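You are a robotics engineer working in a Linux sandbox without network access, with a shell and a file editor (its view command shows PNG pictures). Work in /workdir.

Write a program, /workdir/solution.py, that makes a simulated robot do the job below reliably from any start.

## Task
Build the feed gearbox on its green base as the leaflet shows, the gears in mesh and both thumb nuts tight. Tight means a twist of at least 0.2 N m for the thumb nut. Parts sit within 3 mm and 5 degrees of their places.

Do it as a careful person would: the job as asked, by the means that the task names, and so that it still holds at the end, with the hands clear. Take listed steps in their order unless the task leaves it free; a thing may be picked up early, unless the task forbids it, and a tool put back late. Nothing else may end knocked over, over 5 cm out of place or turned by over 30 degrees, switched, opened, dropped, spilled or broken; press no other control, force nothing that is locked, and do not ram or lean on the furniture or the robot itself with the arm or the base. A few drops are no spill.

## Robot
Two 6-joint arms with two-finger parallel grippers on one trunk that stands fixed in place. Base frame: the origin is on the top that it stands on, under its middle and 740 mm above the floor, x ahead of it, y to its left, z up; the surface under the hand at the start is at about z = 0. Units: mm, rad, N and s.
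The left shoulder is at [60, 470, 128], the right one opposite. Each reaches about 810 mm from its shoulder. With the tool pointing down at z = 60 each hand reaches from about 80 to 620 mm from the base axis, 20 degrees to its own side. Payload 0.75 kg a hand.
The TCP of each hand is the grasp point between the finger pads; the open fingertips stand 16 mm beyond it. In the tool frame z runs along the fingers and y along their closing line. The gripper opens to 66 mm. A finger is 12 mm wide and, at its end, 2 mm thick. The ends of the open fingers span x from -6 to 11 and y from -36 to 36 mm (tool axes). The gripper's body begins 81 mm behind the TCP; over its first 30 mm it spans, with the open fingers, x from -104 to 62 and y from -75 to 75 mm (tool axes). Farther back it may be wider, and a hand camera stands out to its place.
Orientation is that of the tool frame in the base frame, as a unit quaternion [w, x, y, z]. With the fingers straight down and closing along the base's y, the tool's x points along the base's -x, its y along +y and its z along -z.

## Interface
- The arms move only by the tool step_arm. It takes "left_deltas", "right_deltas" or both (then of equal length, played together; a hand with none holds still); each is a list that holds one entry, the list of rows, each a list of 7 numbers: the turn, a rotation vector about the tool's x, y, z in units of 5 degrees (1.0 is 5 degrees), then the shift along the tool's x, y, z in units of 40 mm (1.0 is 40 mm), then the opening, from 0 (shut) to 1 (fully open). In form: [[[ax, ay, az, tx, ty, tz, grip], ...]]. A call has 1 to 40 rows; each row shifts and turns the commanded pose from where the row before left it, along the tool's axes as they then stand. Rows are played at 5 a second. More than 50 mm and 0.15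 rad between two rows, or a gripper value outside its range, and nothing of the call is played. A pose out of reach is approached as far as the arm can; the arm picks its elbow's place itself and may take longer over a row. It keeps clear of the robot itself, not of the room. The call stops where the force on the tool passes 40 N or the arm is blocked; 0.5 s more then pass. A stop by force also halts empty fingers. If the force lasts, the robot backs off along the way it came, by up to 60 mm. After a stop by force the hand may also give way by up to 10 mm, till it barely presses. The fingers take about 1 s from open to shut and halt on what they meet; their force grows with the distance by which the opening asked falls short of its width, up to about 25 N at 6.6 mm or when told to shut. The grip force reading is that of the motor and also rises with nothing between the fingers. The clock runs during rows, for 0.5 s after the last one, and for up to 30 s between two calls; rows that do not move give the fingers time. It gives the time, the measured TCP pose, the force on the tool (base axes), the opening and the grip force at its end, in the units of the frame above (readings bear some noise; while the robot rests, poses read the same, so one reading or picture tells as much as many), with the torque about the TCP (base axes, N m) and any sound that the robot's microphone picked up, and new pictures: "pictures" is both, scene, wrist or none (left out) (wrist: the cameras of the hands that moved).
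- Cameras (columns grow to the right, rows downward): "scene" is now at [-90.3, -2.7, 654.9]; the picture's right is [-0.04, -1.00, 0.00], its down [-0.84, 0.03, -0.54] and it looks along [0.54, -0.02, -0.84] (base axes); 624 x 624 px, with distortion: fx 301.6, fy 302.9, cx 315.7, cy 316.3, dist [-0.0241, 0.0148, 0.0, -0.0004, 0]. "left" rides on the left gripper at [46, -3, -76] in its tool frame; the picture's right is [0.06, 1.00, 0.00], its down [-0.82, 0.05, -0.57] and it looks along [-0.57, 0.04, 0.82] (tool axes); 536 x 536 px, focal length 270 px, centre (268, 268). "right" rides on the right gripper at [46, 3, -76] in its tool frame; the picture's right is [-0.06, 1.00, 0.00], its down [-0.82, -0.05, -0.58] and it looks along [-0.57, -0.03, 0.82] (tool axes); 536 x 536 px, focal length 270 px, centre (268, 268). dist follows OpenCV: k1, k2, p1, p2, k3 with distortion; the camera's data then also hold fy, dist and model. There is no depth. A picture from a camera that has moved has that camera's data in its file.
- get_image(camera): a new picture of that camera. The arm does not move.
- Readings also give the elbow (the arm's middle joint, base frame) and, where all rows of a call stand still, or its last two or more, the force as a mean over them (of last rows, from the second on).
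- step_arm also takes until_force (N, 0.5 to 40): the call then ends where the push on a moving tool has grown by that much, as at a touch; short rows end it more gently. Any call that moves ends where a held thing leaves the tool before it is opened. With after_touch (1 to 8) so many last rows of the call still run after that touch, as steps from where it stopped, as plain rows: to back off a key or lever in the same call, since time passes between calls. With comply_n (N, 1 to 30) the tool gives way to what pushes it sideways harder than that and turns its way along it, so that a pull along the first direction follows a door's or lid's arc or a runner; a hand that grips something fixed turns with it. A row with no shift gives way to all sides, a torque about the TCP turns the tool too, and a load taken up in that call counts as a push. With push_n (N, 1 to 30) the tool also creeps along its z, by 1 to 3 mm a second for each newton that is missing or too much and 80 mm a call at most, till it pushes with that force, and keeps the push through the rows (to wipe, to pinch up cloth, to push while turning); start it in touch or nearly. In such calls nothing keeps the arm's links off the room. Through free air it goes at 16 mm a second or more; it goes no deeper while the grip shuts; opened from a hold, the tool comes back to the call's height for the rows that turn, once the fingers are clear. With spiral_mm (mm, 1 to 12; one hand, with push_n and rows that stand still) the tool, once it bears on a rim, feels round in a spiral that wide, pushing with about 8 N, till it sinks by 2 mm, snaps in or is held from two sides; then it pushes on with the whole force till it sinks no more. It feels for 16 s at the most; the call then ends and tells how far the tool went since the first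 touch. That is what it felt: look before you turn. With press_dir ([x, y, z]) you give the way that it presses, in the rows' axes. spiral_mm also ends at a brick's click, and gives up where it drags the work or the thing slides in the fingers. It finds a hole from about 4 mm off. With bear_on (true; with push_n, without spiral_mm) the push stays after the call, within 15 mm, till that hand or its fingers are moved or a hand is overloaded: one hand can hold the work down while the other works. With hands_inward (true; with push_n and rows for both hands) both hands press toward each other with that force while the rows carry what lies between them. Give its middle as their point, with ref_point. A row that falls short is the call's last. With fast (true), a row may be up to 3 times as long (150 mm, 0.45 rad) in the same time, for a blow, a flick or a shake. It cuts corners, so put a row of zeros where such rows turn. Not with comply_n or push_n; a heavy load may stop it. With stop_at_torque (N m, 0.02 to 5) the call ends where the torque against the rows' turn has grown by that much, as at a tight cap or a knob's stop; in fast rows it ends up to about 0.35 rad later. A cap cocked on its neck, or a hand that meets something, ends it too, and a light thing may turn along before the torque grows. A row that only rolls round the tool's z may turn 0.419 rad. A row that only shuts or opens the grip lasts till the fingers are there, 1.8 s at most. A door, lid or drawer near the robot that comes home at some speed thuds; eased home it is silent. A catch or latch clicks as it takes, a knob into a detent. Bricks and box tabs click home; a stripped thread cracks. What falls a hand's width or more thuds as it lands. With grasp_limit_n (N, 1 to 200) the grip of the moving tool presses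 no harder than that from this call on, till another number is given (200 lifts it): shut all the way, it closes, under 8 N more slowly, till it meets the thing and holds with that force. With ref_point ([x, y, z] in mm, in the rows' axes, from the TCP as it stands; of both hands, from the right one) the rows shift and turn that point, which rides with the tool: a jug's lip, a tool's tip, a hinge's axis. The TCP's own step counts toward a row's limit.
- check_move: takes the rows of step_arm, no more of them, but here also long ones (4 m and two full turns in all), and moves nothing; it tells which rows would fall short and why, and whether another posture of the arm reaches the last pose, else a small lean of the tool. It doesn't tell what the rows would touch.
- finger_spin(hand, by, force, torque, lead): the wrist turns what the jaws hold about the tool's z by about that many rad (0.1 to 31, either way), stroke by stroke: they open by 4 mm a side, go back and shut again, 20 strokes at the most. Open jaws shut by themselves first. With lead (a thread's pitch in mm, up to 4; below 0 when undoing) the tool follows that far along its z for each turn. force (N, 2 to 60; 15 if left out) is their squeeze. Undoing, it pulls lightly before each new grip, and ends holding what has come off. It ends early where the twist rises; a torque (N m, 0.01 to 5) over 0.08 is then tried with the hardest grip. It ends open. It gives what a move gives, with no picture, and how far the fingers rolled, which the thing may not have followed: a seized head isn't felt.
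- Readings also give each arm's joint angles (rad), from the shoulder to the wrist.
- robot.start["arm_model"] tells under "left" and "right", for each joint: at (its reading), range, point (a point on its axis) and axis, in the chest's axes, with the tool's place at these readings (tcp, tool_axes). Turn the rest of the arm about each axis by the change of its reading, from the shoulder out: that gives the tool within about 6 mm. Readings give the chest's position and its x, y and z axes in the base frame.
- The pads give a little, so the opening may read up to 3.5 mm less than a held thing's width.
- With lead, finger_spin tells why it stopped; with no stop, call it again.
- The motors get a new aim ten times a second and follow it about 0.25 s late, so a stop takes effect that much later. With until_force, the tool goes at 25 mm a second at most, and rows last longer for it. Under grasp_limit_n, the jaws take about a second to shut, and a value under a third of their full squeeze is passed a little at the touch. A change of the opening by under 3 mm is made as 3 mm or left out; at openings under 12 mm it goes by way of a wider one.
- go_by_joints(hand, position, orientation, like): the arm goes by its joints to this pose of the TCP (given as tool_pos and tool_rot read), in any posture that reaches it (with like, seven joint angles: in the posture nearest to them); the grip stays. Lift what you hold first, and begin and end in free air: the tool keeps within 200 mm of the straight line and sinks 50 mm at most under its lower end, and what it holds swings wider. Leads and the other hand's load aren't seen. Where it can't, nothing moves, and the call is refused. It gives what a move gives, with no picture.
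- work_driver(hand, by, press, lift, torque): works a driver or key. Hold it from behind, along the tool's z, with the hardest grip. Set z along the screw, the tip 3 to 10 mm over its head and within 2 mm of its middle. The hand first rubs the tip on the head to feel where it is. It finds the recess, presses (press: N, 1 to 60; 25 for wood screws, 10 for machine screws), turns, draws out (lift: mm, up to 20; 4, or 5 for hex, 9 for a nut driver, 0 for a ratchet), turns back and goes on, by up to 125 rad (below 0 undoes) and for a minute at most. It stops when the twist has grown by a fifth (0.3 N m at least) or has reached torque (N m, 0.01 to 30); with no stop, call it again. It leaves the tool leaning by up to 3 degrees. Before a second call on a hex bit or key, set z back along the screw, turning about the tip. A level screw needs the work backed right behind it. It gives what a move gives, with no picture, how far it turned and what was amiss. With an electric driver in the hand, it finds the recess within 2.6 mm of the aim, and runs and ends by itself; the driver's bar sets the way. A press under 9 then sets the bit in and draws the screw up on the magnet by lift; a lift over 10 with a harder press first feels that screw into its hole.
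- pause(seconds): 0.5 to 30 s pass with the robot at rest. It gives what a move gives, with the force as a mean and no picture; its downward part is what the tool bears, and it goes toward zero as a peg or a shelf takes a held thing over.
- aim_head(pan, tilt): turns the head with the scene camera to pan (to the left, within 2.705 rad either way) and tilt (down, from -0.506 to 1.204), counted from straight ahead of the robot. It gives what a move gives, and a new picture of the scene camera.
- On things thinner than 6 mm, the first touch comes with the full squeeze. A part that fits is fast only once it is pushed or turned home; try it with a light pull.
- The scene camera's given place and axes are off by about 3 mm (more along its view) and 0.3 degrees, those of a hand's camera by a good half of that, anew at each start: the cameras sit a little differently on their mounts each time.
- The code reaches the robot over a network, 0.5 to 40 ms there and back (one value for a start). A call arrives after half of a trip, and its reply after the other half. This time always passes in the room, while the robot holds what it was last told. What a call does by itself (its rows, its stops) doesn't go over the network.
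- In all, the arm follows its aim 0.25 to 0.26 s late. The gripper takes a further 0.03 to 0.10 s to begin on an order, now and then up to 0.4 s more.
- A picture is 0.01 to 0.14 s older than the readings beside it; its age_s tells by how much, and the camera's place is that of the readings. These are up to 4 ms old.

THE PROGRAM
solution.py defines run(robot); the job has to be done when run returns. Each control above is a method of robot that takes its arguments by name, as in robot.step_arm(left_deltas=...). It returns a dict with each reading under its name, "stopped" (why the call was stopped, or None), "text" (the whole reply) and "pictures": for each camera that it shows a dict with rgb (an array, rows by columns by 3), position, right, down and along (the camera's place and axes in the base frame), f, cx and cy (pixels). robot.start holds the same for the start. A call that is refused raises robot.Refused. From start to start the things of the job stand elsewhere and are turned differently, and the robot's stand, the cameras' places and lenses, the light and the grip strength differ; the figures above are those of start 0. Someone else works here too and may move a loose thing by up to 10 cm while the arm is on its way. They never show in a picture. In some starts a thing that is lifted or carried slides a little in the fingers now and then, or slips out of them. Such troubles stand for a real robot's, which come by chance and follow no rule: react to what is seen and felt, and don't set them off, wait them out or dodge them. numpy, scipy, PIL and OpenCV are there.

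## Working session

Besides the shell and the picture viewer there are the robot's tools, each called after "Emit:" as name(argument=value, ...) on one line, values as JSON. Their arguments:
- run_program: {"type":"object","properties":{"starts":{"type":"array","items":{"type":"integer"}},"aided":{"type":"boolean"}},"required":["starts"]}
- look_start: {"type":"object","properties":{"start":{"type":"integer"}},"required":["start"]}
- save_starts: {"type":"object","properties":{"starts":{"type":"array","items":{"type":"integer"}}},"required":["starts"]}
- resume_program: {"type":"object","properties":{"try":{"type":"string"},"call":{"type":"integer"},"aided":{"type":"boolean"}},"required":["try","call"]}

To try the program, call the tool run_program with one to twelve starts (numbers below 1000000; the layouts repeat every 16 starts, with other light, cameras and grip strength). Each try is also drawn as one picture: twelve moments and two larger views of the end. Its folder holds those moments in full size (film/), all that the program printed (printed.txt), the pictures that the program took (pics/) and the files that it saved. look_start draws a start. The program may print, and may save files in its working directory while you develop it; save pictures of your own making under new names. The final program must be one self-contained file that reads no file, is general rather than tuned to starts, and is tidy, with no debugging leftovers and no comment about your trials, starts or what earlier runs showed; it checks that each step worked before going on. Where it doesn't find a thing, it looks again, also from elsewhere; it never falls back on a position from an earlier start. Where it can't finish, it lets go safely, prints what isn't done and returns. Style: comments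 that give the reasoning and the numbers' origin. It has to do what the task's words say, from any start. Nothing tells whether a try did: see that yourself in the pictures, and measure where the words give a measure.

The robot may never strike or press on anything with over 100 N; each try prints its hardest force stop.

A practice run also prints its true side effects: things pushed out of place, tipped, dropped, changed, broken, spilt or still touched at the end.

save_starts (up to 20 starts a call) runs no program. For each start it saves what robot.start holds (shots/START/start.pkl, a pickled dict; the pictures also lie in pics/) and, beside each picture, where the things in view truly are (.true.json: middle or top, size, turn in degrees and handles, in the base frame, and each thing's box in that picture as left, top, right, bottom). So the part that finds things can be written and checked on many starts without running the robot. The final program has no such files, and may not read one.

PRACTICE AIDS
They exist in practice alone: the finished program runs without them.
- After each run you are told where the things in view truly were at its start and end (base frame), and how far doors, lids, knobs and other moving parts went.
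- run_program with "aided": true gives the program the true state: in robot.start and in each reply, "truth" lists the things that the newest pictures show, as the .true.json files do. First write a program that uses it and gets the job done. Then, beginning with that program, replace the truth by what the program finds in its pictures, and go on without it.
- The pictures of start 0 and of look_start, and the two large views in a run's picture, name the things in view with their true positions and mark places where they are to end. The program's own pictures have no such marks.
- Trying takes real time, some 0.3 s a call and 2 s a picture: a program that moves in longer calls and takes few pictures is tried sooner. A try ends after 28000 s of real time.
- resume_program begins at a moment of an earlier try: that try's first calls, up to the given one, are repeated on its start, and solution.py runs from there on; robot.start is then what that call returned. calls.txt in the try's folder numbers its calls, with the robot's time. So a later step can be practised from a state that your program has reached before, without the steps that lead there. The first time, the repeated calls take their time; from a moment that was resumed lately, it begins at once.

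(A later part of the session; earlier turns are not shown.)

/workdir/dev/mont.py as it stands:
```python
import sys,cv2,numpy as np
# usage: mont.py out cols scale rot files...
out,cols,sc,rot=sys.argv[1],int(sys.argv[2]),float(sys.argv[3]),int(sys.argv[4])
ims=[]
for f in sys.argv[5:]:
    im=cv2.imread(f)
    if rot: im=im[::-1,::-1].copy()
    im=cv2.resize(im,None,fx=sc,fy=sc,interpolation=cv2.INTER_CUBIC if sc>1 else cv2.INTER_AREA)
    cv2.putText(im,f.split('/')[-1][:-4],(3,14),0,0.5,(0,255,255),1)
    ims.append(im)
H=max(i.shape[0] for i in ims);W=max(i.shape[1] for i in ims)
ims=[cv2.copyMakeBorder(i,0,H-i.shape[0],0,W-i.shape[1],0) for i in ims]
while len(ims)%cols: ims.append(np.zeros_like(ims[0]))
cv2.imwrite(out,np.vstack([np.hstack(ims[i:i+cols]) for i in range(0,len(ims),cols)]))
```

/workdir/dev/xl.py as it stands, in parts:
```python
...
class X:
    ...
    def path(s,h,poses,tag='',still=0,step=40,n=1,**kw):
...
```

Emit:
run_program(starts=[1], aided=true)

```text
start 1: the program ran to its end; ended at 89 s after 58 calls; force stops 0; side effects: none; picture: runs/003_start1/film.png
truly, at the start (base frame, mm): gear shaft middle [120.0, 312.0, 38.0], turned -63.0 degrees; flanged bush middle [64.0, 282.0, 30.0], turned -63.0 degrees; gear shaft middle [146.0, 262.0, 38.0], turned -63.0 degrees; flanged bush middle [89.0, 232.0, 30.0], turned -63.0 degrees; gear shaft middle [172.0, 212.0, 38.0], turned -63.0 degrees; flanged bush middle [115.0, 183.0, 30.0], turned -63.0 degrees; small pinion middle [315.0, -76.0, 13.0], turned 118.0 degrees; double gear middle [87.0, -241.0, 13.0], turned 165.0 degrees; spacer collar middle [201.0, -403.0, 7.0], turned -177.0 degrees; output gear middle [384.0, -289.0, 6.0], turned 33.0 degrees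; bearing plate middle [359.0, 88.0, 25.0], turned -113.0 degrees; thumb nut middle [280.0, -209.0, 19.0], turned 171.0 degrees; thumb nut middle [246.0, -318.0, 19.0], turned -70.0 degrees; plate rest middle [359.0, 88.0, 10.0], turned -113.0 degrees; gear board middle [271.0, -253.0, 5.0], turned -92.0 degrees; gearbox base middle [230.0, 0.0, 35.0], turned -90.0 degrees
truly, at the end (base frame, mm): gear shaft middle [120.0, 312.0, 38.0], turned -63.0 degrees; flanged bush middle [64.0, 282.0, 30.0], turned -63.0 degrees; gear shaft middle [146.0, 262.0, 38.0], turned -63.0 degrees; flanged bush middle [89.0, 232.0, 30.0], turned -63.0 degrees; gear shaft middle [172.0, 212.0, 38.0], turned -63.0 degrees; flanged bush middle [115.0, 183.0, 30.0], turned -63.0 degrees; small pinion middle [315.0, -76.0, 13.0], turned 118.0 degrees; double gear middle [87.0, -241.0, 13.0], turned 165.0 degrees; output gear middle [384.0, -289.0, 6.0], turned 33.0 degrees; bearing plate middle [359.0, 88.0, 25.0], turned -113.0 degrees; thumb nut middle [280.0, -209.0, 19.0], turned 171.0 degrees; thumb nut middle [246.0, -318.0, 19.0], turned -70.0 degrees; gear board middle [271.0, -253.0, 5.0], turned -92.0 degrees; shaft board middle [118.0, 247.0, 10.0], turned -63.0 degrees; gearbox base middle [230.0, 0.0, 35.0], turned -90.0 degrees; plate rest middle [359.0, 88.0, 10.0], turned -113.0 degrees
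 53.43 54.38 58.09] [26.22 20.76 31.75 54.11 54.   58.72] [1.2, -0.2, 2.1] 11.4
28 [27.44 21.88 34.58 49.65 48.52 59.75] [28.22 22.76 33.75 49.11 49.   60.72] [1.0, -1.9, 1.4] 12.1
24 [27.11 22.3  33.83 44.92 49.55 55.76] [28.22 22.76 33.75 44.11 51.   54.72] [-1.3, 2.6, -1.3] 12.9
20 [26.96 22.45 33.84 35.19 36.44 45.25] [26.22 22.76 31.75 37.11 37.   44.72] [-0.8, 0.7, -1.1] 13.6
16 [22.36 22.51 32.25 25.09 27.65 40.57] [23.22 22.76 31.75 24.11 28.   41.72] [-0.4, -0.7, -2.7] 14.3
12 [17.1  23.15 22.01 18.07 24.75 26.55] [18.22 22.76 23.75 19.11 23.   27.72] [-0.9, -0.6, -3.2] 15.1
8 [13.05 18.58 22.46 12.25 13.38 23.41] [14.22 18.76 21.75 10.11 14.   25.72] [-1.3, -1.4, -3.8] 15.8
4 [ 8.98 16.65 16.41  4.64  6.94 11.76] [11.22 17.76 16.75  3.11  7.   13.72] [-0.3, -0.6, -3.9] 16.5
0 [ 5.17 11.66 11.08 -2.7   2.73  1.96] [ 5.22 11.76 10.75 -2.89  2.    2.72] [-0.7, -1.0, -3.0] 17.3
-4 [  1.19   9.01   4.12 -12.59  -2.84  -0.42] [  2.22  10.76   3.75 -11.89  -3.    -0.28] [0.2, -2.2, -2.3] 18.0
-8 [ -1.61   1.07   3.96 -20.01 -13.9  -11.99] [ -1.78   1.76   2.75 -18.89 -12.   -13.28] [-1.0, -2.0, -3.2] 18.7
-12 [ -7.57  -1.44   1.14 -24.65 -19.95 -17.19] [ -6.78  -2.24   0.75 -25.89 -21.   -16.28] [-0.6, -0.4, -3.1] 19.5
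-16 [-12.53  -4.64  -3.05 -32.25 -29.21 -29.24] [-11.78  -5.24  -3.25 -32.89 -29.   -28.28] [-0.3, -0.2, -2.7] 20.2
-12 [-12.25  -5.9   -1.71 -34.39 -32.69 -28.55] [-11.78  -5.24  -3.25 -32.89 -31.   -28.28] [2.4, -4.9, 0.4] 20.9
-8 [-12.57  -6.16  -1.38 -24.65 -24.49 -22.21] [-11.78  -5.24  -3.25 -23.89 -22.   -23.28] [1.7, -2.2, -1.0] 21.8
-4 [ -8.15  -5.95  -2.66 -19.08 -10.29 -11.63] [ -8.78  -5.24  -3.25 -18.89 -10.   -13.28] [-0.5, 1.0, -1.0] 22.5
0 [ -2.86  -3.98  -5.42 -12.07  -2.    -4.7 ] [-2.78 -5.24 -3.25 -9.89 -5.   -6.28] [2.0, -1.9, 1.7] 23.2
4 [ 1.1  -3.88 -3.96 -6.2   9.38  1.14] [ 0.22 -5.24 -3.25 -4.89  9.    0.72] [0.1, 0.4, 2.6] 24.0
8 [ 4.79 -1.8   3.79  2.63 13.02 13.52] [ 5.22 -2.24  3.75  2.11 11.   13.72] [0.6, -1.8, 2.0] 24.7
12 [ 9.54  0.86 10.22 12.67 18.97 16.76] [ 9.22 -0.24 10.75 12.11 18.   16.72] [0.9, -0.4, 2.0] 25.4
12 [10.01  0.25 11.81 12.84 17.95 26.05] [ 9.22 -0.24 10.75 14.11 19.   25.72] [0.0, 0.4, 1.3] 26.2
12 [ 9.68  0.47 13.2  13.94 18.   25.54] [ 9.22  1.76 10.75 14.11 19.   25.72] [-0.3, 1.7, 0.7] 26.9
p [10.48  1.96 12.72 13.4  19.75 26.43] [0.0, -0.3, 2.1]
p [10.56  2.51 13.24 13.41 18.68 26.5 ] [-0.2, 1.6, 1.0]
p [11.44  4.21 11.78 12.87 21.21 27.47] [0.7, 2.0, 1.7]
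real 63.55069541931152
```

```bash
cd /workdir; head -48 runs/003_start1/printed.txt | cut -c1-200; python3 dev/mont.py /tmp/m.png 3 1 1 $(ls runs/003_start1/pics/*right.png | sed -n '2,3p;5p;7,8p;10,13p')
```

```text
fk check [342.86  81.25 213.48] [342.7  81.4 213.3] [[-1.    0.01 -0.01]
 [ 0.01  1.    0.02]
 [ 0.01  0.02 -1.  ]] [[-1.    0.01 -0.01]
 [ 0.01  1.    0.02]
 [ 0.01  0.02 -1.  ]]
clock: 4.7
left_tool_pos: [231.9, 59.4, 144.1]
left_tool_rot: [-0.002, 0.571, 0.821, 0.005]
left_wrist_force: [3.4, -7.4, 0.2]
left_mean force: [3.46, -8.09, 0.96]
left_wrist_torque: [0.04, 0.04, 0.05]
left_finger_gap: 66.0
left_grip_force: 0.0
left_joint angles: [1.176, 0.321, 0.0, 1.417, -0.007, 1.414, -0.037]
left_elbow: [118.0, 330.0, 393.8]
right_tool_pos: [249.7, -328.4, 220.8]
right_tool_rot: [0.001, -0.256, 0.967, 0.002]
right_wrist_force: [2.8, 2.9, 2.5]
right_mean force: [2.48, 3.42, 1.86]
right_wrist_torque: [-0.1, -0.03, -0.07]
right_finger_gap: 66.0
right_grip_force: 0.0
right_joint angles: [0.639, -0.407, 0.0, 1.998, 0.003, 1.546, 0.119]
right_elbow: [9.1, -508.1, 427.1]
left joints allow a turn about the tool's z of: [2.967, -2.967]
chest position: [-0.1, -0.0, 128.0]
chest axes: [[1.0, 0.0, 0.0], [0.0, 1.0, 0.0], [0.0, 0.0, 1.0]]
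head pan, tilt: [-0.075, 1.058]
0 [-0.41 13.58 -0.47 -6.34 -4.35  6.96] [-1.78 13.76 -1.25 -6.89 -5.    7.72] [4.2, -8.4, 1.2] 5.4
4 [ 0.38 13.68  0.19 -0.38  7.76  6.78] [ 0.22 11.76  2.75 -1.89  5.    7.72] [2.5, -4.6, 0.0] 6.2
8 [ 6.18 12.66  5.9   4.16  9.77 11.86] [ 5.22 11.76  7.75  3.11  9.   11.72] [2.5, -6.0, 0.2] 6.9
12 [ 8.5  12.69  9.33 14.31 21.34 19.84] [ 9.22 11.76  9.75 14.11 21.   21.72] [2.3, -3.8, 1.2] 7.6
16 [11.12 11.45 11.18 21.71 27.95 23.03] [11.22 11.76 10.75 23.11 28.   23.72] [1.5, -1.8, 1.5] 8.4
20 [17.21 12.21 13.59 27.37 35.6  38.32] [16.22 11.76 12.75 28.11 35.   37.72] [0.8, -1.7, 1.9] 9.1
24 [20.72 13.52 23.05 36.2  40.76 42.06] [21.22 13.76 23.75 35.11 40.   41.72] [0.7, 1.5, 1.6] 9.8
28 [25.28 15.27 31.1  43.82 47.85 51.5 ] [25.22 15.76 28.75 44.11 49.   51.72] [0.0, 1.9, -0.2] 10.6
32 [26.12 20.29 32.51 53.43 54.38 58.09] [26.22 20.76 31.75 54.11 54.   58.72] [1.2, -0.2, 2.1] 11.4
28 [27.44 21.88 34.58 49.65 48.52 59.75] [28.22 22.76 33.75 49.11 49.   60.72] [1.0, -1.9, 1.4] 12.1
24 [27.11 22.3  33.83 44.92 49.55 55.76] [28.22 22.76 33.75 44.11 51.   54.72] [-1.3, 2.6, -1.3] 12.9
20 [26.96 22.45 33.84 35.19 36.44 45.25] [26.22 22.76 31.75 37.11 37.   44.72] [-0.8, 0.7, -1.1] 13.6
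16 [22.36 22.51 32.25 25.09 27.65 40.57] [23.22 22.76 31.75 24.11 28.   41.72] [-0.4, -0.7, -2.7] 14.3
12 [17.1  23.15 22.01 18.07 24.75 26.55] [18.22 22.76 23.75 19.11 23.   27.72] [-0.9, -0.6, -3.2] 15.1
8 [13.05 18.58 22.46 12.25 13.38 23.41] [14.22 18.76 21.75 10.11 14.   25.72] [-1.3, -1.4, -3.8] 15.8
4 [ 8.98 16.65 16.41  4.64  6.94 11.76] [11.22 17.76 16.75  3.11  7.   13.72] [-0.3, -0.6, -3.9] 16.5
0 [ 5.17 11.66 11.08 -2.7   2.73  1.96] [ 5.22 11.76 10.75 -2.89  2.    2.72] [-0.7, -1.0, -3.0] 17.3
-4 [  1.19   9.01   4.12 -12.59  -2.84  -0.42] [  2.22  10.76   3.75 -11.89  -3.    -0.28] [0.2, -2.2, -2.3] 18.0
-8 [ -1.61   1.07   3.96 -20.01 -13.9  -11.99] [ -1.78   1.76   2.75 -18.89 -12.   -13.28] [-1.0, -2.0, -3.2] 18.7
-12 [ -7.57  -1.44   1.14 -24.65 -19.95 -17.19] [ -6.78  -2.24   0.75 -25.89 -21.   -16.28] [-0.6, -0.4, -3.1] 19.5
```

View /tmp/m.png

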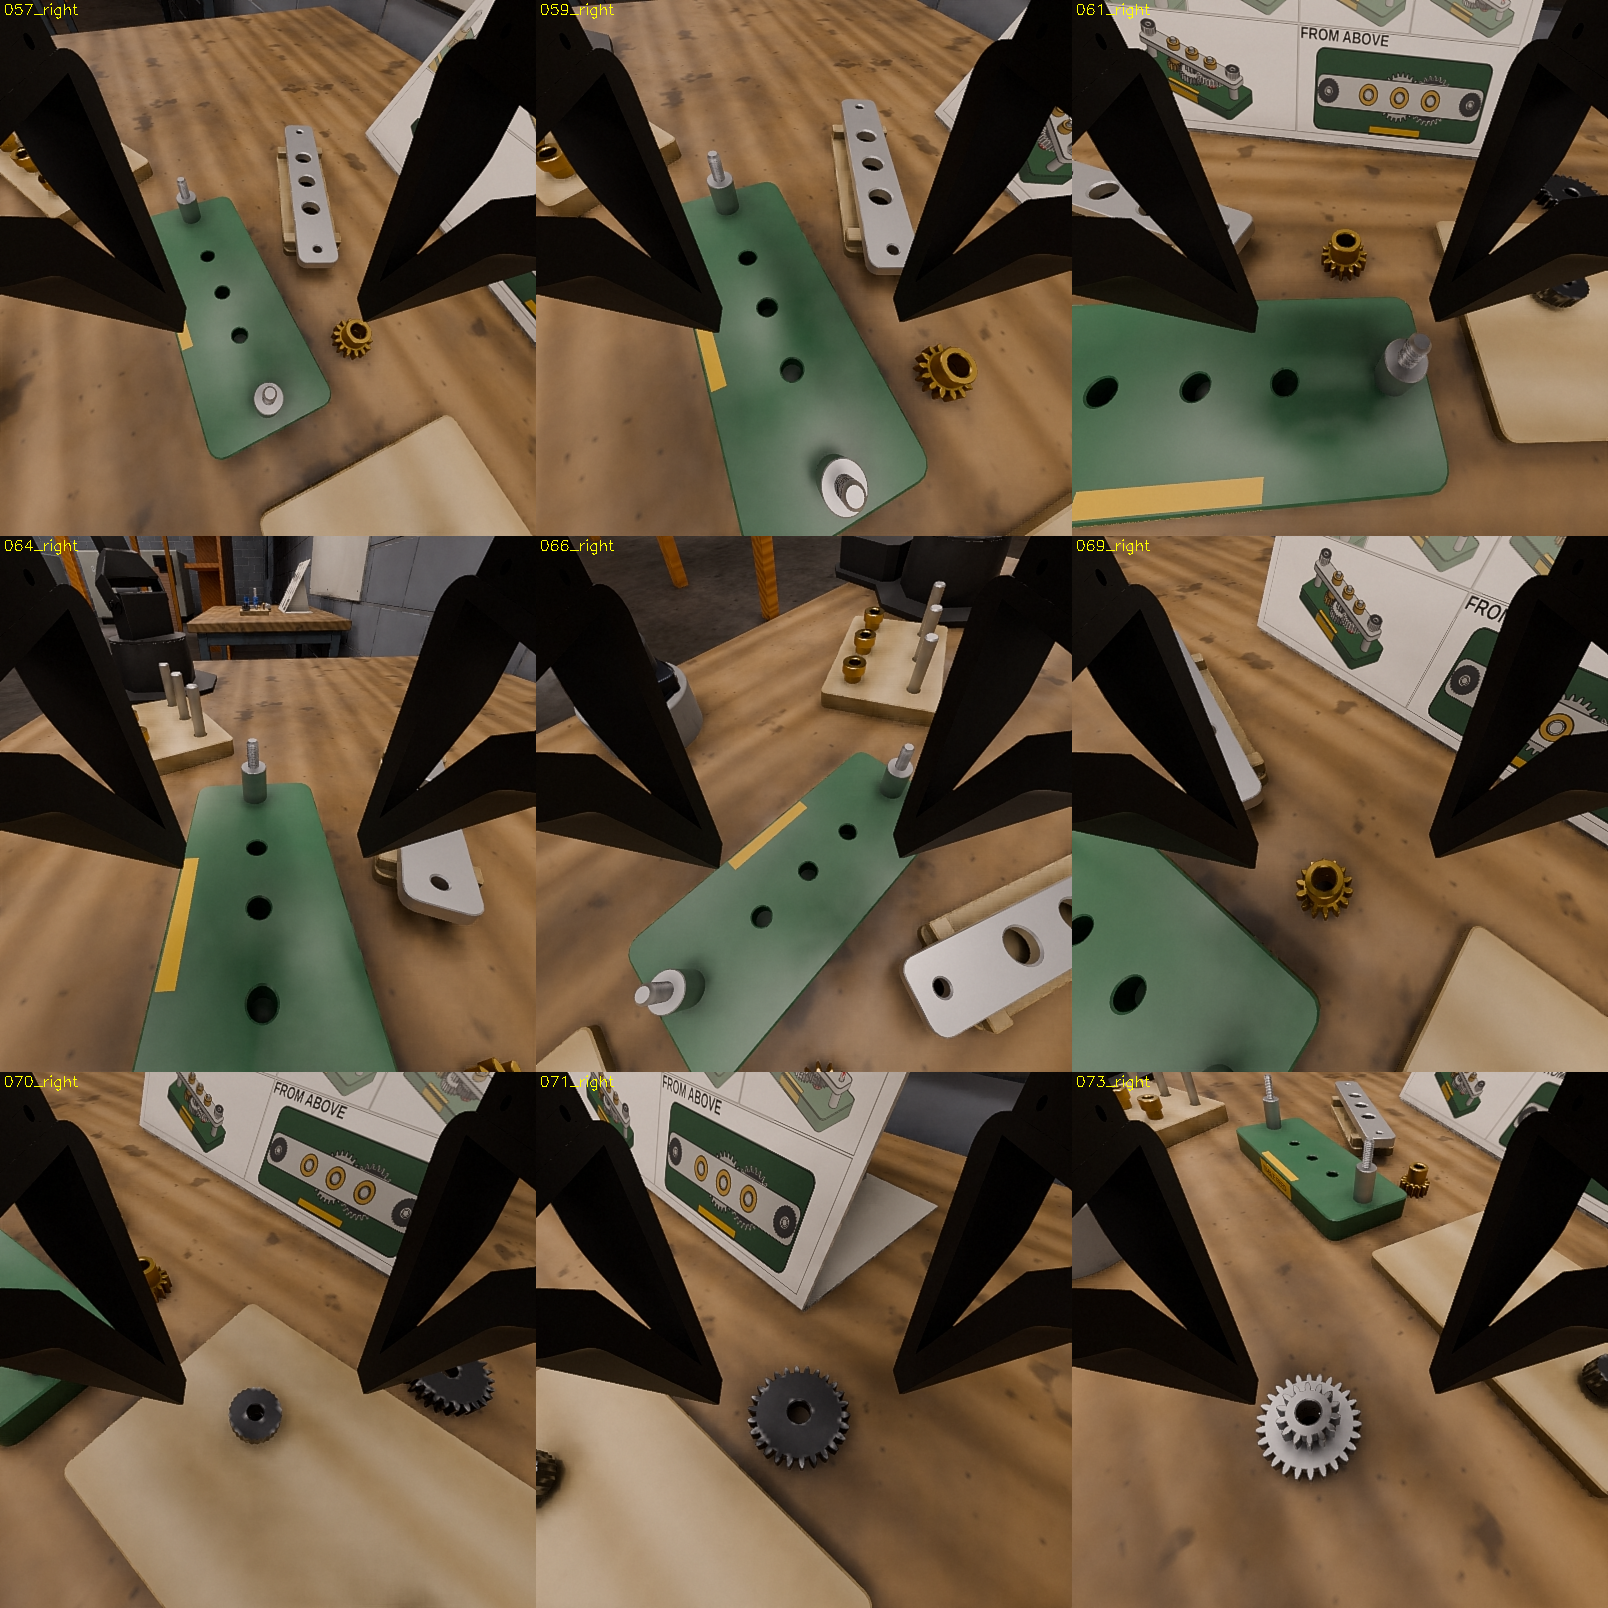

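```bash
cd /workdir; python3 -c "
import json,pickle,numpy as np,cv2
seen={}
for s in range(16):
    for c in ('scene','left','right'):
        for x in json.load(open(f'shots/{s}/pics/000_{c}.true.json'))['things']:
            seen.setdefault(x['name'],set()).add((tuple(x['size']),x['tilt'],tuple(x['foot_top_z']),tuple(k for k in x if k not in('name','centre','size','yaw','tilt','foot_top_z','box'))))
for k,v in seen.items(): print(k,v)
L=pickle.load(open('runs/003_start1/log.pkl','rb'))
V=[l for l in L if l['tag']=='view']
ims=[V[i]['r']['pictures'][V[i]['h']]['rgb'][::-1,::-1,::-1] for i in range(len(V))]
print([round(l['t'],1) for l in L])
def crop(i,x,y,w=130): return cv2.resize(ims[i][max(0,y-w//2):,max(0,x-w//2):][:w,:w].copy(),(520,520),interpolation=cv2.INTER_CUBIC)
a=[crop(18,252,350,100),crop(19,255,343,100),crop(20,263,345),crop(21,237,355),crop(13,335,365),crop(16,135,455)]
cv2.imwrite('/tmp/m.png',np.vstack([np.hstack(a[:3]),np.hstack(a[3:])]))
"; python3 dev/mont.py /tmp/m2.png 3 1 1 $(ls runs/003_start1/pics/*left.png | sed -n '3p;5p;7,8p;10,11p')
```

```text
gear shaft {((12.0, 12.0, 68.0), 0, (4.0, 72.0), ())}
flanged bush {((23.0, 23.0, 20.0), 0, (20.0, 40.0), ())}
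small pinion {((32.0, 31.0, 26.0), 0, (0.0, 26.0), ()), ((32.0, 31.0, 26.0), 0, (10.0, 36.0), ())}
double gear {((56.0, 56.0, 26.0), 0, (0.0, 26.0), ()), ((56.0, 56.0, 26.0), 14, (-3.0, 42.0), ()), ((56.0, 56.0, 26.0), 13, (-2.0, 40.0), ()), ((56.0, 56.0, 26.0), 0, (10.0, 36.0), ()), ((56.0, 56.0, 26.0), 20, (-4.0, 47.0), ())}
spacer collar {((19.0, 19.0, 14.0), 0, (10.0, 24.0), ()), ((19.0, 19.0, 14.0), 0, (0.0, 14.0), ())}
output gear {((56.0, 56.0, 12.0), 0, (10.0, 22.0), ()), ((56.0, 56.0, 12.0), 0, (0.0, 12.0), ()), ((56.0, 56.0, 12.0), 16, (-3.0, 29.0), ())}
bearing plate {((214.0, 36.0, 10.0), 0, (20.0, 30.0), ())}
thumb nut {((27.0, 27.0, 17.0), 0, (0.0, 17.0), ()), ((27.0, 27.0, 17.0), 0, (10.0, 27.0), ())}
leaflet {((420.0, 193.0, 265.0), 0, (0.0, 265.0), ())}
plate rest {((160.0, 56.0, 20.0), 0, (0.0, 20.0), ())}
gear board {((210.0, 150.0, 10.0), 0, (0.0, 10.0), ())}
gearbox base {((220.0, 90.0, 69.0), 0, (0.0, 69.0), ())}
shaft board {((170.0, 120.0, 20.0), 0, (0.0, 20.0), ())}
[0.0, 1.0, 2.8, 3.2, 4.1, 4.6, 5.0, 5.4, 5.9, 6.3, 6.8, 7.6, 8.0, 8.5, 8.9, 9.4, 9.8, 10.2, 11.0, 11.4, 11.8, 12.3, 12.7, 13.1, 13.6, 14.4, 14.8, 15.2, 15.7, 16.1, 16.6, 17.1, 17.8, 24.4, 25.5, 27.9, 29.1, 30.5, 33.3, 35.3, 38.0, 39.6, 41.6, 42.5, 44.3, 45.6, 47.5, 48.6, 50.0, 52.4, 54.4, 56.9, 58.4, 59.9, 61.4, 63.5]
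```

View /tmp/m.png

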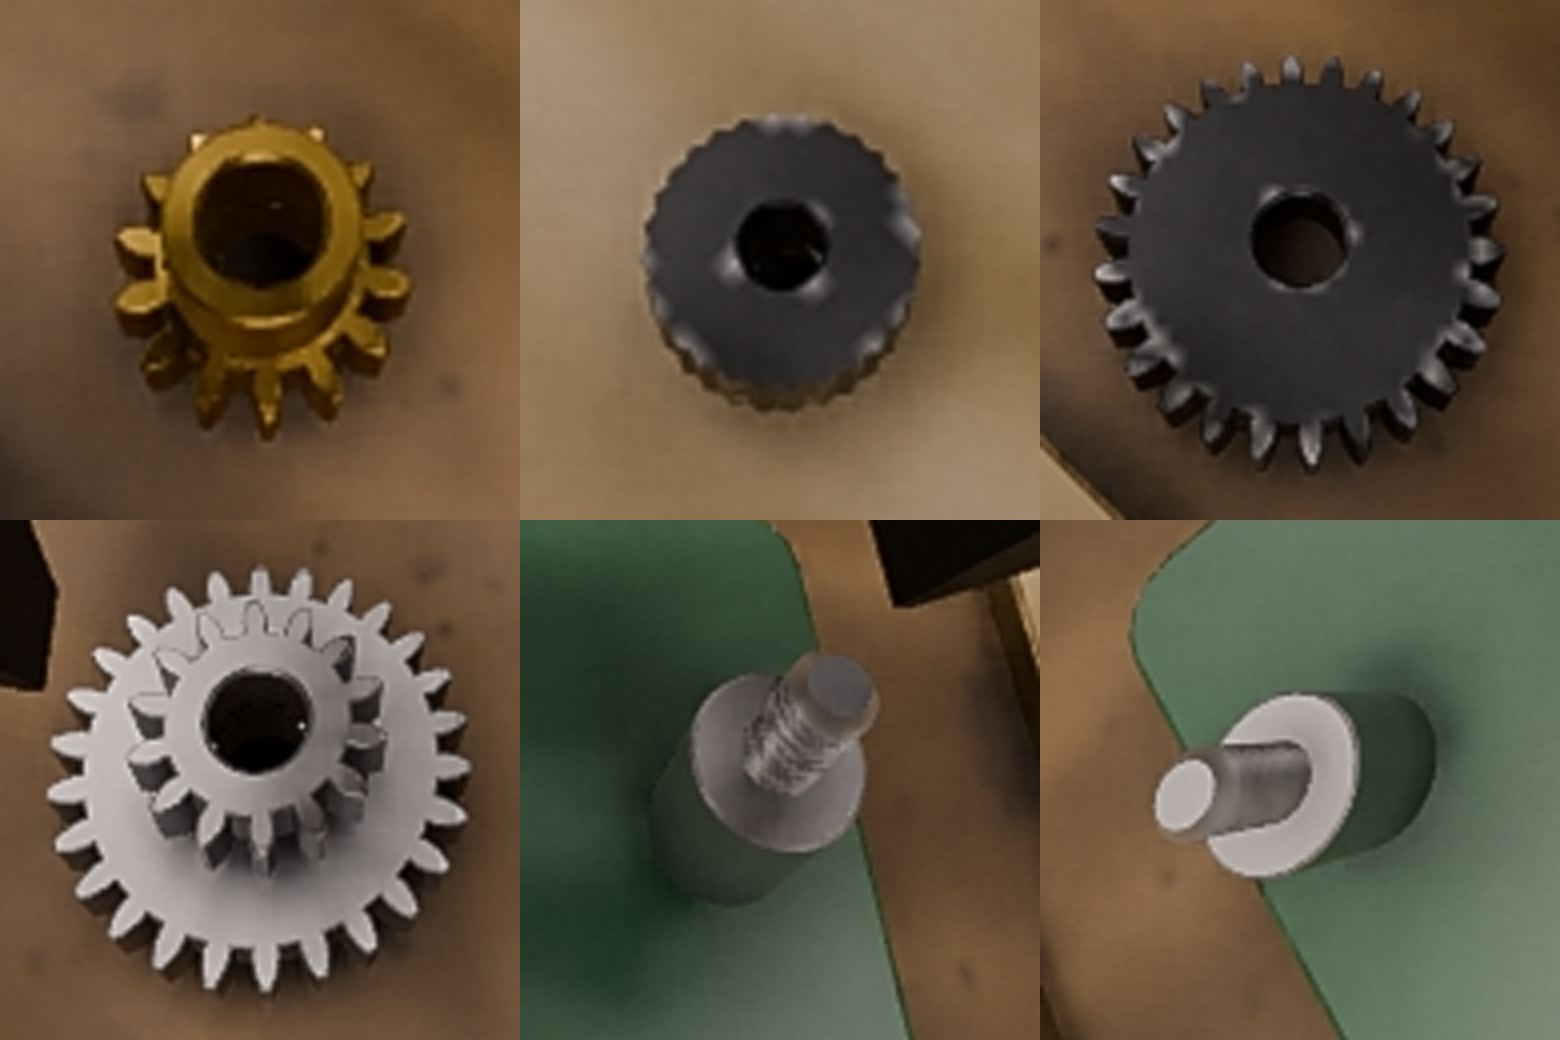

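View /tmp/m2.png

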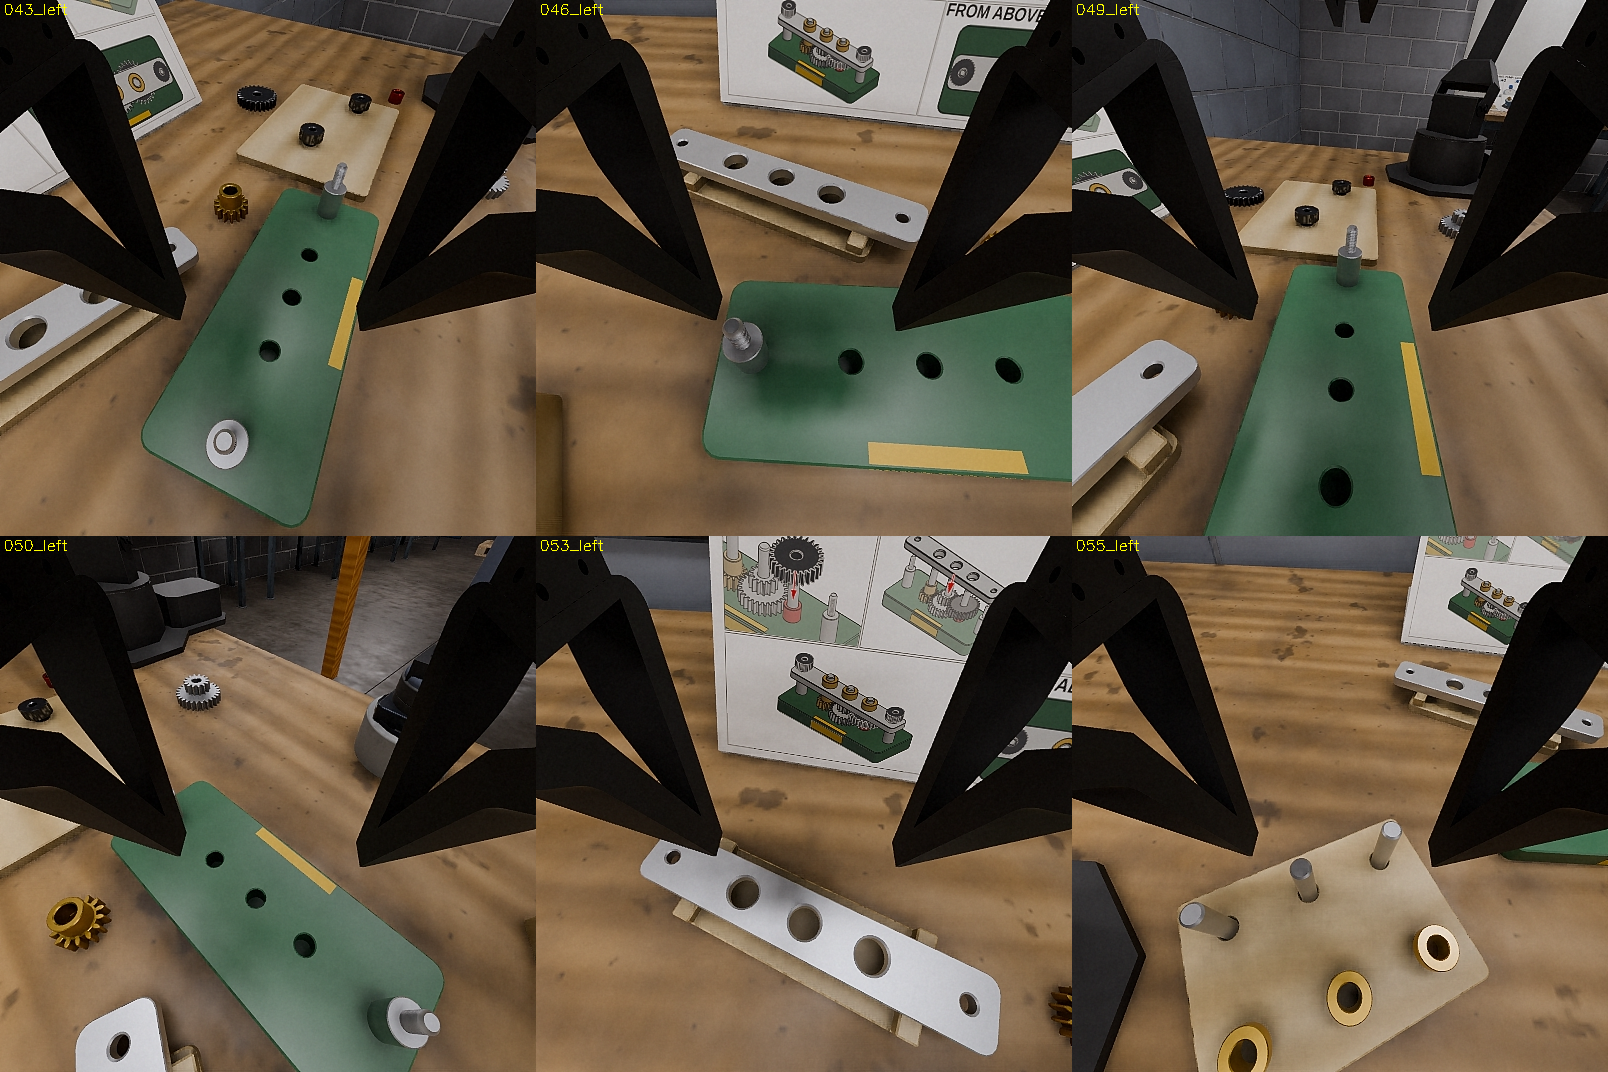

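```bash
cd /workdir; cat > dev/ev.py <<'E'
"""first edge fitter, for measuring geometry"""
import numpy as np, cv2
from xl import *
class Cam:
    def __init__(s,pic):
        s.t=np.array(pic['position'],float); U,_,V=np.linalg.svd(np.array([pic['right'],pic['down'],pic['along']],float).T); s.R=U@V
        s.f=pic['f'];s.c=np.array([pic['cx'],pic['cy']]); s.rgb=pic['rgb']
        F=np.sqrt(s.rgb.astype(np.float32)+8)
        F=cv2.GaussianBlur(F,(0,0),0.8)
        y=F.mean(2); s.F=np.dstack([y,2*(F[...,0]-F[...,1]),1.5*(F[...,1]-F[...,2])])
def proj(X,f=270,c=267.5): return X[...,:2]/X[...,2:]*f+c
def circ(x,y,z,r,n=24):
    a=np.arange(n)*2*np.pi/n
    return np.c_[x+r*np.cos(a),y+r*np.sin(a),np.full(n,z)],np.c_[-np.sin(a),np.cos(a),np.zeros(n)]
def seg(a,b,n):
    a=np.array(a,float);b=np.array(b,float);t=(np.arange(n)+.5)/n
    return a+t[:,None]*(b-a),np.tile((b-a)/np.linalg.norm(b-a),(n,1))
def rrect(hx,hy,r,z,step=4):
    P=[];T=[]
    for k,(sx,sy) in enumerate([(1,1),(-1,1),(-1,-1),(1,-1)]):
        a=(k+(np.arange(4)+.5)/4)*np.pi/2
        P.append(np.c_[sx*(hx-r)+r*np.cos(a),sy*(hy-r)+r*np.sin(a),np.full(4,z)]);T.append(np.c_[-np.sin(a),np.cos(a),np.zeros(4)])
    for a,b in [((hx,r-hy),(hx,hy-r)),((hx-r,hy),(r-hx,hy)),((-hx,hy-r),(-hx,r-hy)),((r-hx,-hy),(hx-r,-hy))]:
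        p,t=seg([*a,z],[*b,z],int(np.hypot(a[0]-b[0],a[1]-b[1])/step));P.append(p);T.append(t)
    return np.vstack(P),np.vstack(T)
def profile(F,uv,nn,L,ds=0.5):
    s=np.arange(-L-1,L+1.01,ds)
    m=(uv[:,None]+s[None,:,None]*nn[:,None]).astype(np.float32)
    V=cv2.remap(F,m[...,0],m[...,1],cv2.INTER_LINEAR,borderMode=cv2.BORDER_REPLICATE)
    k=int(1/ds); G=(V[:,2*k:]-V[:,:-2*k])/2
    return s[k:-k],G
E
cat > /tmp/b.py <<'E'
import sys; sys.path.insert(0,'/workdir/dev')
from ev import *
from scipy.optimize import least_squares
L=pickle.load(open('/workdir/runs/003_start1/log.pkl','rb'))
V=[l for l in L if l['tag']=='view']; V=V[:8]+V[10:18]
ims=[]
for l in V:
    c=Cam(l['r']['pictures'][l['h']]); im=c.rgb[...,::-1].copy()
    E=[rrect(45,110,10,20)]+[circ(0,y,20,6.5) for y in(-40,0,40)]+[circ(0,y,46,9) for y in(-92,92)]+[circ(0,y,69,3) for y in(-92,92)]
    P=np.vstack([e[0] for e in E])+[230,0,0]
    for u in proj((P-c.t)@c.R): cv2.circle(im,(int(u[0]),int(u[1])),1,(255,0,255),-1)
    ims.append(cv2.resize(im[::-1,::-1],None,fx=.7,fy=.7,interpolation=cv2.INTER_AREA))
cv2.imwrite('/tmp/m.png',np.vstack([np.hstack(ims[i:i+4]) for i in (0,8)]))
E
python3 /tmp/b.py
```

```text
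(no output)
```

View /tmp/m.png

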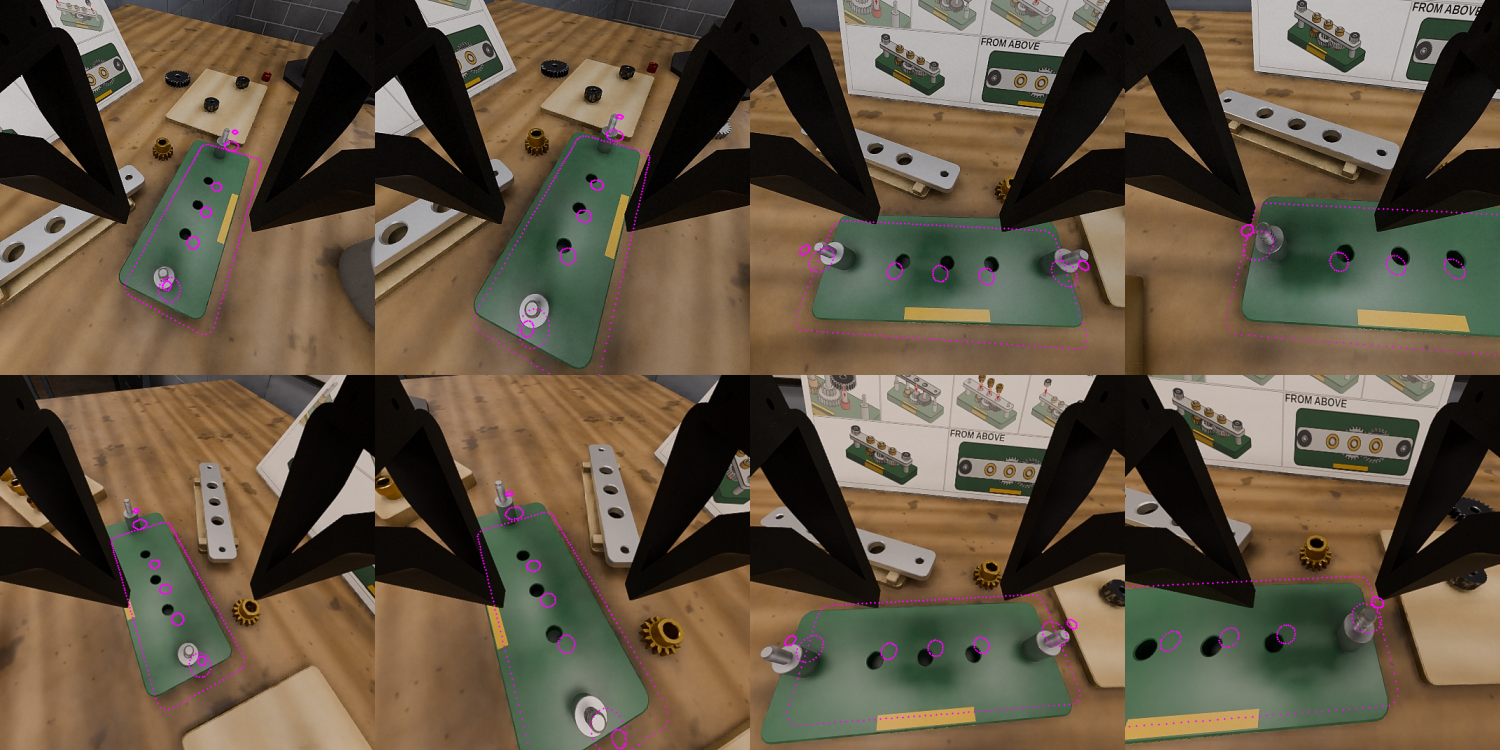

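```bash
cd /workdir; cat > /tmp/b.py <<'E'
import sys; sys.path.insert(0,'/workdir/dev')
from ev import *
from scipy.optimize import least_squares
from scipy import ndimage as ni
import itertools
L=pickle.load(open('/workdir/runs/003_start1/log.pkl','rb'))
V=[l for l in L if l['tag']=='view']; V=V[:8]+V[10:18]
C=[Cam(l['r']['pictures'][l['h']]) for l in V]
B=np.array([230,0,0.])
def tocam(c,x,P): return (P+B-c.t-x[:3])@(rv(x[3:])@c.R)
names='hx hy rc hole rh post rp zp rs zs lx0 lx1 ly cx cy'.split()
g0=np.array([45,110,10,40,6.5,92,9,46,3,69,-43,-33,35,267.5,267.5])
def model(g):
    hx,hy,rc,ho,rh,po,rp,zp,rs,zs,lx0,lx1,ly=g[:13]
    P,T=rrect(45,110,10,20)
    # stretch so that the count stays
    E=[]
    for k,(sx,sy) in enumerate([(1,1),(-1,1),(-1,-1),(1,-1)]):
        a=(k+(np.arange(4)+.5)/4)*np.pi/2
        E.append((np.c_[sx*(hx-rc)+rc*np.cos(a),sy*(hy-rc)+rc*np.sin(a),np.full(4,20)],np.c_[-np.sin(a),np.cos(a),np.zeros(4)]))
    for a,b,n in [((hx,rc-hy),(hx,hy-rc),40),((hx-rc,hy),(rc-hx,hy),16),((-hx,hy-rc),(-hx,rc-hy),40),((rc-hx,-hy),(hx-rc,-hy),16)]: E.append(seg([*a,20],[*b,20],n))
    E+=[circ(0,y,20,rh) for y in(-ho,0,ho)]+[circ(0,y,zp,rp) for y in(-po,po)]+[circ(0,y,zs,rs,12) for y in(-po,po)]
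    E+=[seg([lx0,-ly,20],[lx0,ly,20],14),seg([lx1,-ly,20],[lx1,ly,20],14),seg([lx0,-ly,20],[lx1,-ly,20],4),seg([lx0,ly,20],[lx1,ly,20],4)]
    return np.vstack([e[0] for e in E]),np.vstack([e[1] for e in E]),np.concatenate([np.full(len(e[0]),i) for i,e in enumerate(E)])
X=[]
for c in C:
    r=cv2.GaussianBlur(c.rgb.astype(np.float32),(0,0),1); gm=(r[...,1]>r[...,0]*1.05)&(r[...,1]>25)
    lab,n=ni.label(gm); gm=lab==np.argmax(np.bincount(lab.ravel())[1:])+1
    dark=ni.binary_fill_holes(gm)&(r[...,1]<30); lab,n=ni.label(dark)
    H=np.array([ni.center_of_mass(lab==i)[::-1] for i in range(1,n+1) if (lab==i).sum()>40])
    Ph=np.array([[0,y,20.] for y in(-40,0,40)])
    u=proj(tocam(c,np.zeros(6),Ph)); 
    best=min(itertools.permutations(range(len(H)),3),key=lambda p:((H[list(p)]-u)**2).sum()) if len(H)>=3 else None
    c.fing=ni.binary_dilation(ni.binary_opening(r.max(2)<32,iterations=10),iterations=5)
    if best is None: X.append(X[-1]); print('no'); continue
    f=lambda x:np.r_[(proj(tocam(c,x,Ph))-H[list(best)]).ravel(),x[:3]/10,x[3:]/.05]
    X.append(least_squares(f,np.zeros(6)).x)
def meas(c,x,g,Lr):
    P,T,G=model(g); u=proj(tocam(c,x,P),c=g[13:]); t=proj(tocam(c,x,P+.1*T),c=g[13:])-u; t/=np.linalg.norm(t,axis=1)[:,None]; n=np.c_[t[:,1],-t[:,0]]
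    ok=(u>5).all(1)&(u<530).all(1); ui=np.clip(u,0,535).astype(int); ok&=~c.fing[ui[:,1],ui[:,0]]
    s,Gd=profile(c.F,u,n,Lr); m=np.linalg.norm(Gd,axis=2)*np.exp(-.5*(s/Lr)**2); k=m[:,1:-1].argmax(1)+1; i=np.arange(len(k))
    a,b,d=m[i,k-1],m[i,k],m[i,k+1]; off=s[k]+.5*np.clip(.5*(a-d)/np.minimum(a-2*b+d,-1e-6),-1,1)
    ok&=b>.15
    return ok,u+off[:,None]*n,n
def res(c,x,g,M,P): ok,u,n=M; return ((proj(tocam(c,x,P[ok]),c=g[13:])-u[ok])*n[ok]).sum(1)
g=g0.copy()
for Lr in (14,10,6,4):
    for i,c in enumerate(C):
        M=meas(c,X[i],g,Lr); P=model(g)[0]
        X[i]=least_squares(lambda x:res(c,x,g,M,P),X[i],loss='cauchy',f_scale=Lr/5,x_scale=[1,1,1,.01,.01,.01]).x
for Lr in (6,5,4,3,2.5,2):
    Ms=[meas(c,X[i],g,Lr) for i,c in enumerate(C)]
    def f(z):
        g=z[:15];P=model(g)[0]
        return np.concatenate([res(c,z[15+6*i:21+6*i],g,Ms[i],P) for i,c in enumerate(C)]+[[.3*(g[3]-40)*10]])
    r=least_squares(f,np.r_[g,np.ravel(X)],loss='cauchy',f_scale=Lr/6,x_scale='jac',max_nfev=15); g=r.x[:15]; X=list(r.x[15:].reshape(-1,6))
    print({k:round(float(v),2) for k,v in zip(names,g)},np.median(abs(r.fun)))
for l,x in zip(V,X): print(l['h'],x[:3],np.degrees(x[3:]))
pickle.dump((X,g),open('/tmp/X.pkl','wb'))
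ims=[]
for c,x in zip(C,X):
    im=cv2.resize(c.rgb[...,::-1],None,fx=2,fy=2,interpolation=cv2.INTER_CUBIC)
    for u in proj(tocam(c,x,model(g)[0]),c=g[13:])*2+.5: cv2.circle(im,(int(round(u[0])),int(round(u[1]))),1,(255,0,255),-1)
    ims.append(im[::-1,::-1][350:,150:950])
cv2.imwrite('/tmp/m.png',np.hstack([ims[1],ims[11]]))
E
time python3 /tmp/b.py
```

```text
no
no
no
{'hx': 45.0, 'hy': 110.0, 'rc': 10.0, 'hole': 40.0, 'rh': 6.5, 'post': 92.0, 'rp': 9.0, 'zp': 46.0, 'rs': 3.0, 'zs': 69.0, 'lx0': -43.0, 'lx1': -33.0, 'ly': 35.0, 'cx': 267.5, 'cy': 267.5} 0.39480495513219055
{'hx': 45.0, 'hy': 110.0, 'rc': 10.0, 'hole': 40.0, 'rh': 6.5, 'post': 92.0, 'rp': 9.0, 'zp': 46.0, 'rs': 3.0, 'zs': 69.0, 'lx0': -43.0, 'lx1': -33.0, 'ly': 35.0, 'cx': 267.5, 'cy': 267.5} 0.38254759042083875
{'hx': 45.0, 'hy': 110.0, 'rc': 10.0, 'hole': 40.0, 'rh': 6.5, 'post': 92.0, 'rp': 9.0, 'zp': 46.0, 'rs': 3.0, 'zs': 69.0, 'lx0': -43.0, 'lx1': -33.0, 'ly': 35.0, 'cx': 267.5, 'cy': 267.5} 0.36304748128943237
{'hx': 45.0, 'hy': 110.0, 'rc': 10.0, 'hole': 40.0, 'rh': 6.5, 'post': 92.0, 'rp': 9.0, 'zp': 46.0, 'rs': 3.0, 'zs': 69.0, 'lx0': -43.0, 'lx1': -33.0, 'ly': 35.0, 'cx': 267.5, 'cy': 267.5} 0.3215102882161017
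{'hx': 45.0, 'hy': 110.0, 'rc': 10.0, 'hole': 40.0, 'rh': 6.5, 'post': 92.0, 'rp': 9.0, 'zp': 46.0, 'rs': 3.0, 'zs': 69.0, 'lx0': -43.0, 'lx1': -33.0, 'ly': 35.0, 'cx': 267.5, 'cy': 267.5} 0.29376469219358886
{'hx': 45.0, 'hy': 110.0, 'rc': 10.0, 'hole': 40.0, 'rh': 6.5, 'post': 92.0, 'rp': 9.0, 'zp': 46.0, 'rs': 3.0, 'zs': 69.0, 'lx0': -43.0, 'lx1': -33.0, 'ly': 35.0, 'cx': 267.5, 'cy': 267.5} 0.255048433702622
left [ 4.31 10.15  1.51] [-1.06  3.87 -1.4 ]
left [5.65 9.47 2.32] [-0.74  3.94 -0.91]
left [ 4.79 10.04  5.79] [-0.88  4.45 -1.57]
left [3.6  8.38 5.24] [-0.94  4.06 -0.5 ]
left [26.28 11.42  8.37] [-3.16  8.82 -2.11]
left [ 8.73 10.69  0.55] [-1.21  3.13 -0.49]
left [ 9.58  7.61 -1.24] [-0.88  4.47 -1.53]
left [6.94 9.78 5.78] [-1.61  4.68 -1.77]
right [ 1.88 -1.37 -0.63] [-3.12 -1.16 -0.42]
right [ 3.74 -1.82 -0.39] [-3.09 -0.79 -0.27]
right [ 5.5  -0.51 -3.28] [-2.66 -0.65 -0.37]
right [ 4.48 -0.62 -3.43] [-2.9  -0.86 -0.21]
right [ 6.67  1.24 -3.39] [-3.09 -0.01  0.11]
right [ 3.72 -5.67 -2.75] [-2.63 -0.22  0.36]
right [ 4.82 -3.92 -0.07] [-3.13 -1.07 -0.33]
right [ 4.18  0.82 -0.77] [-3.32 -0.8  -0.38]
real	0m2.883s
user	0m3.644s
sys	0m0.229s
```

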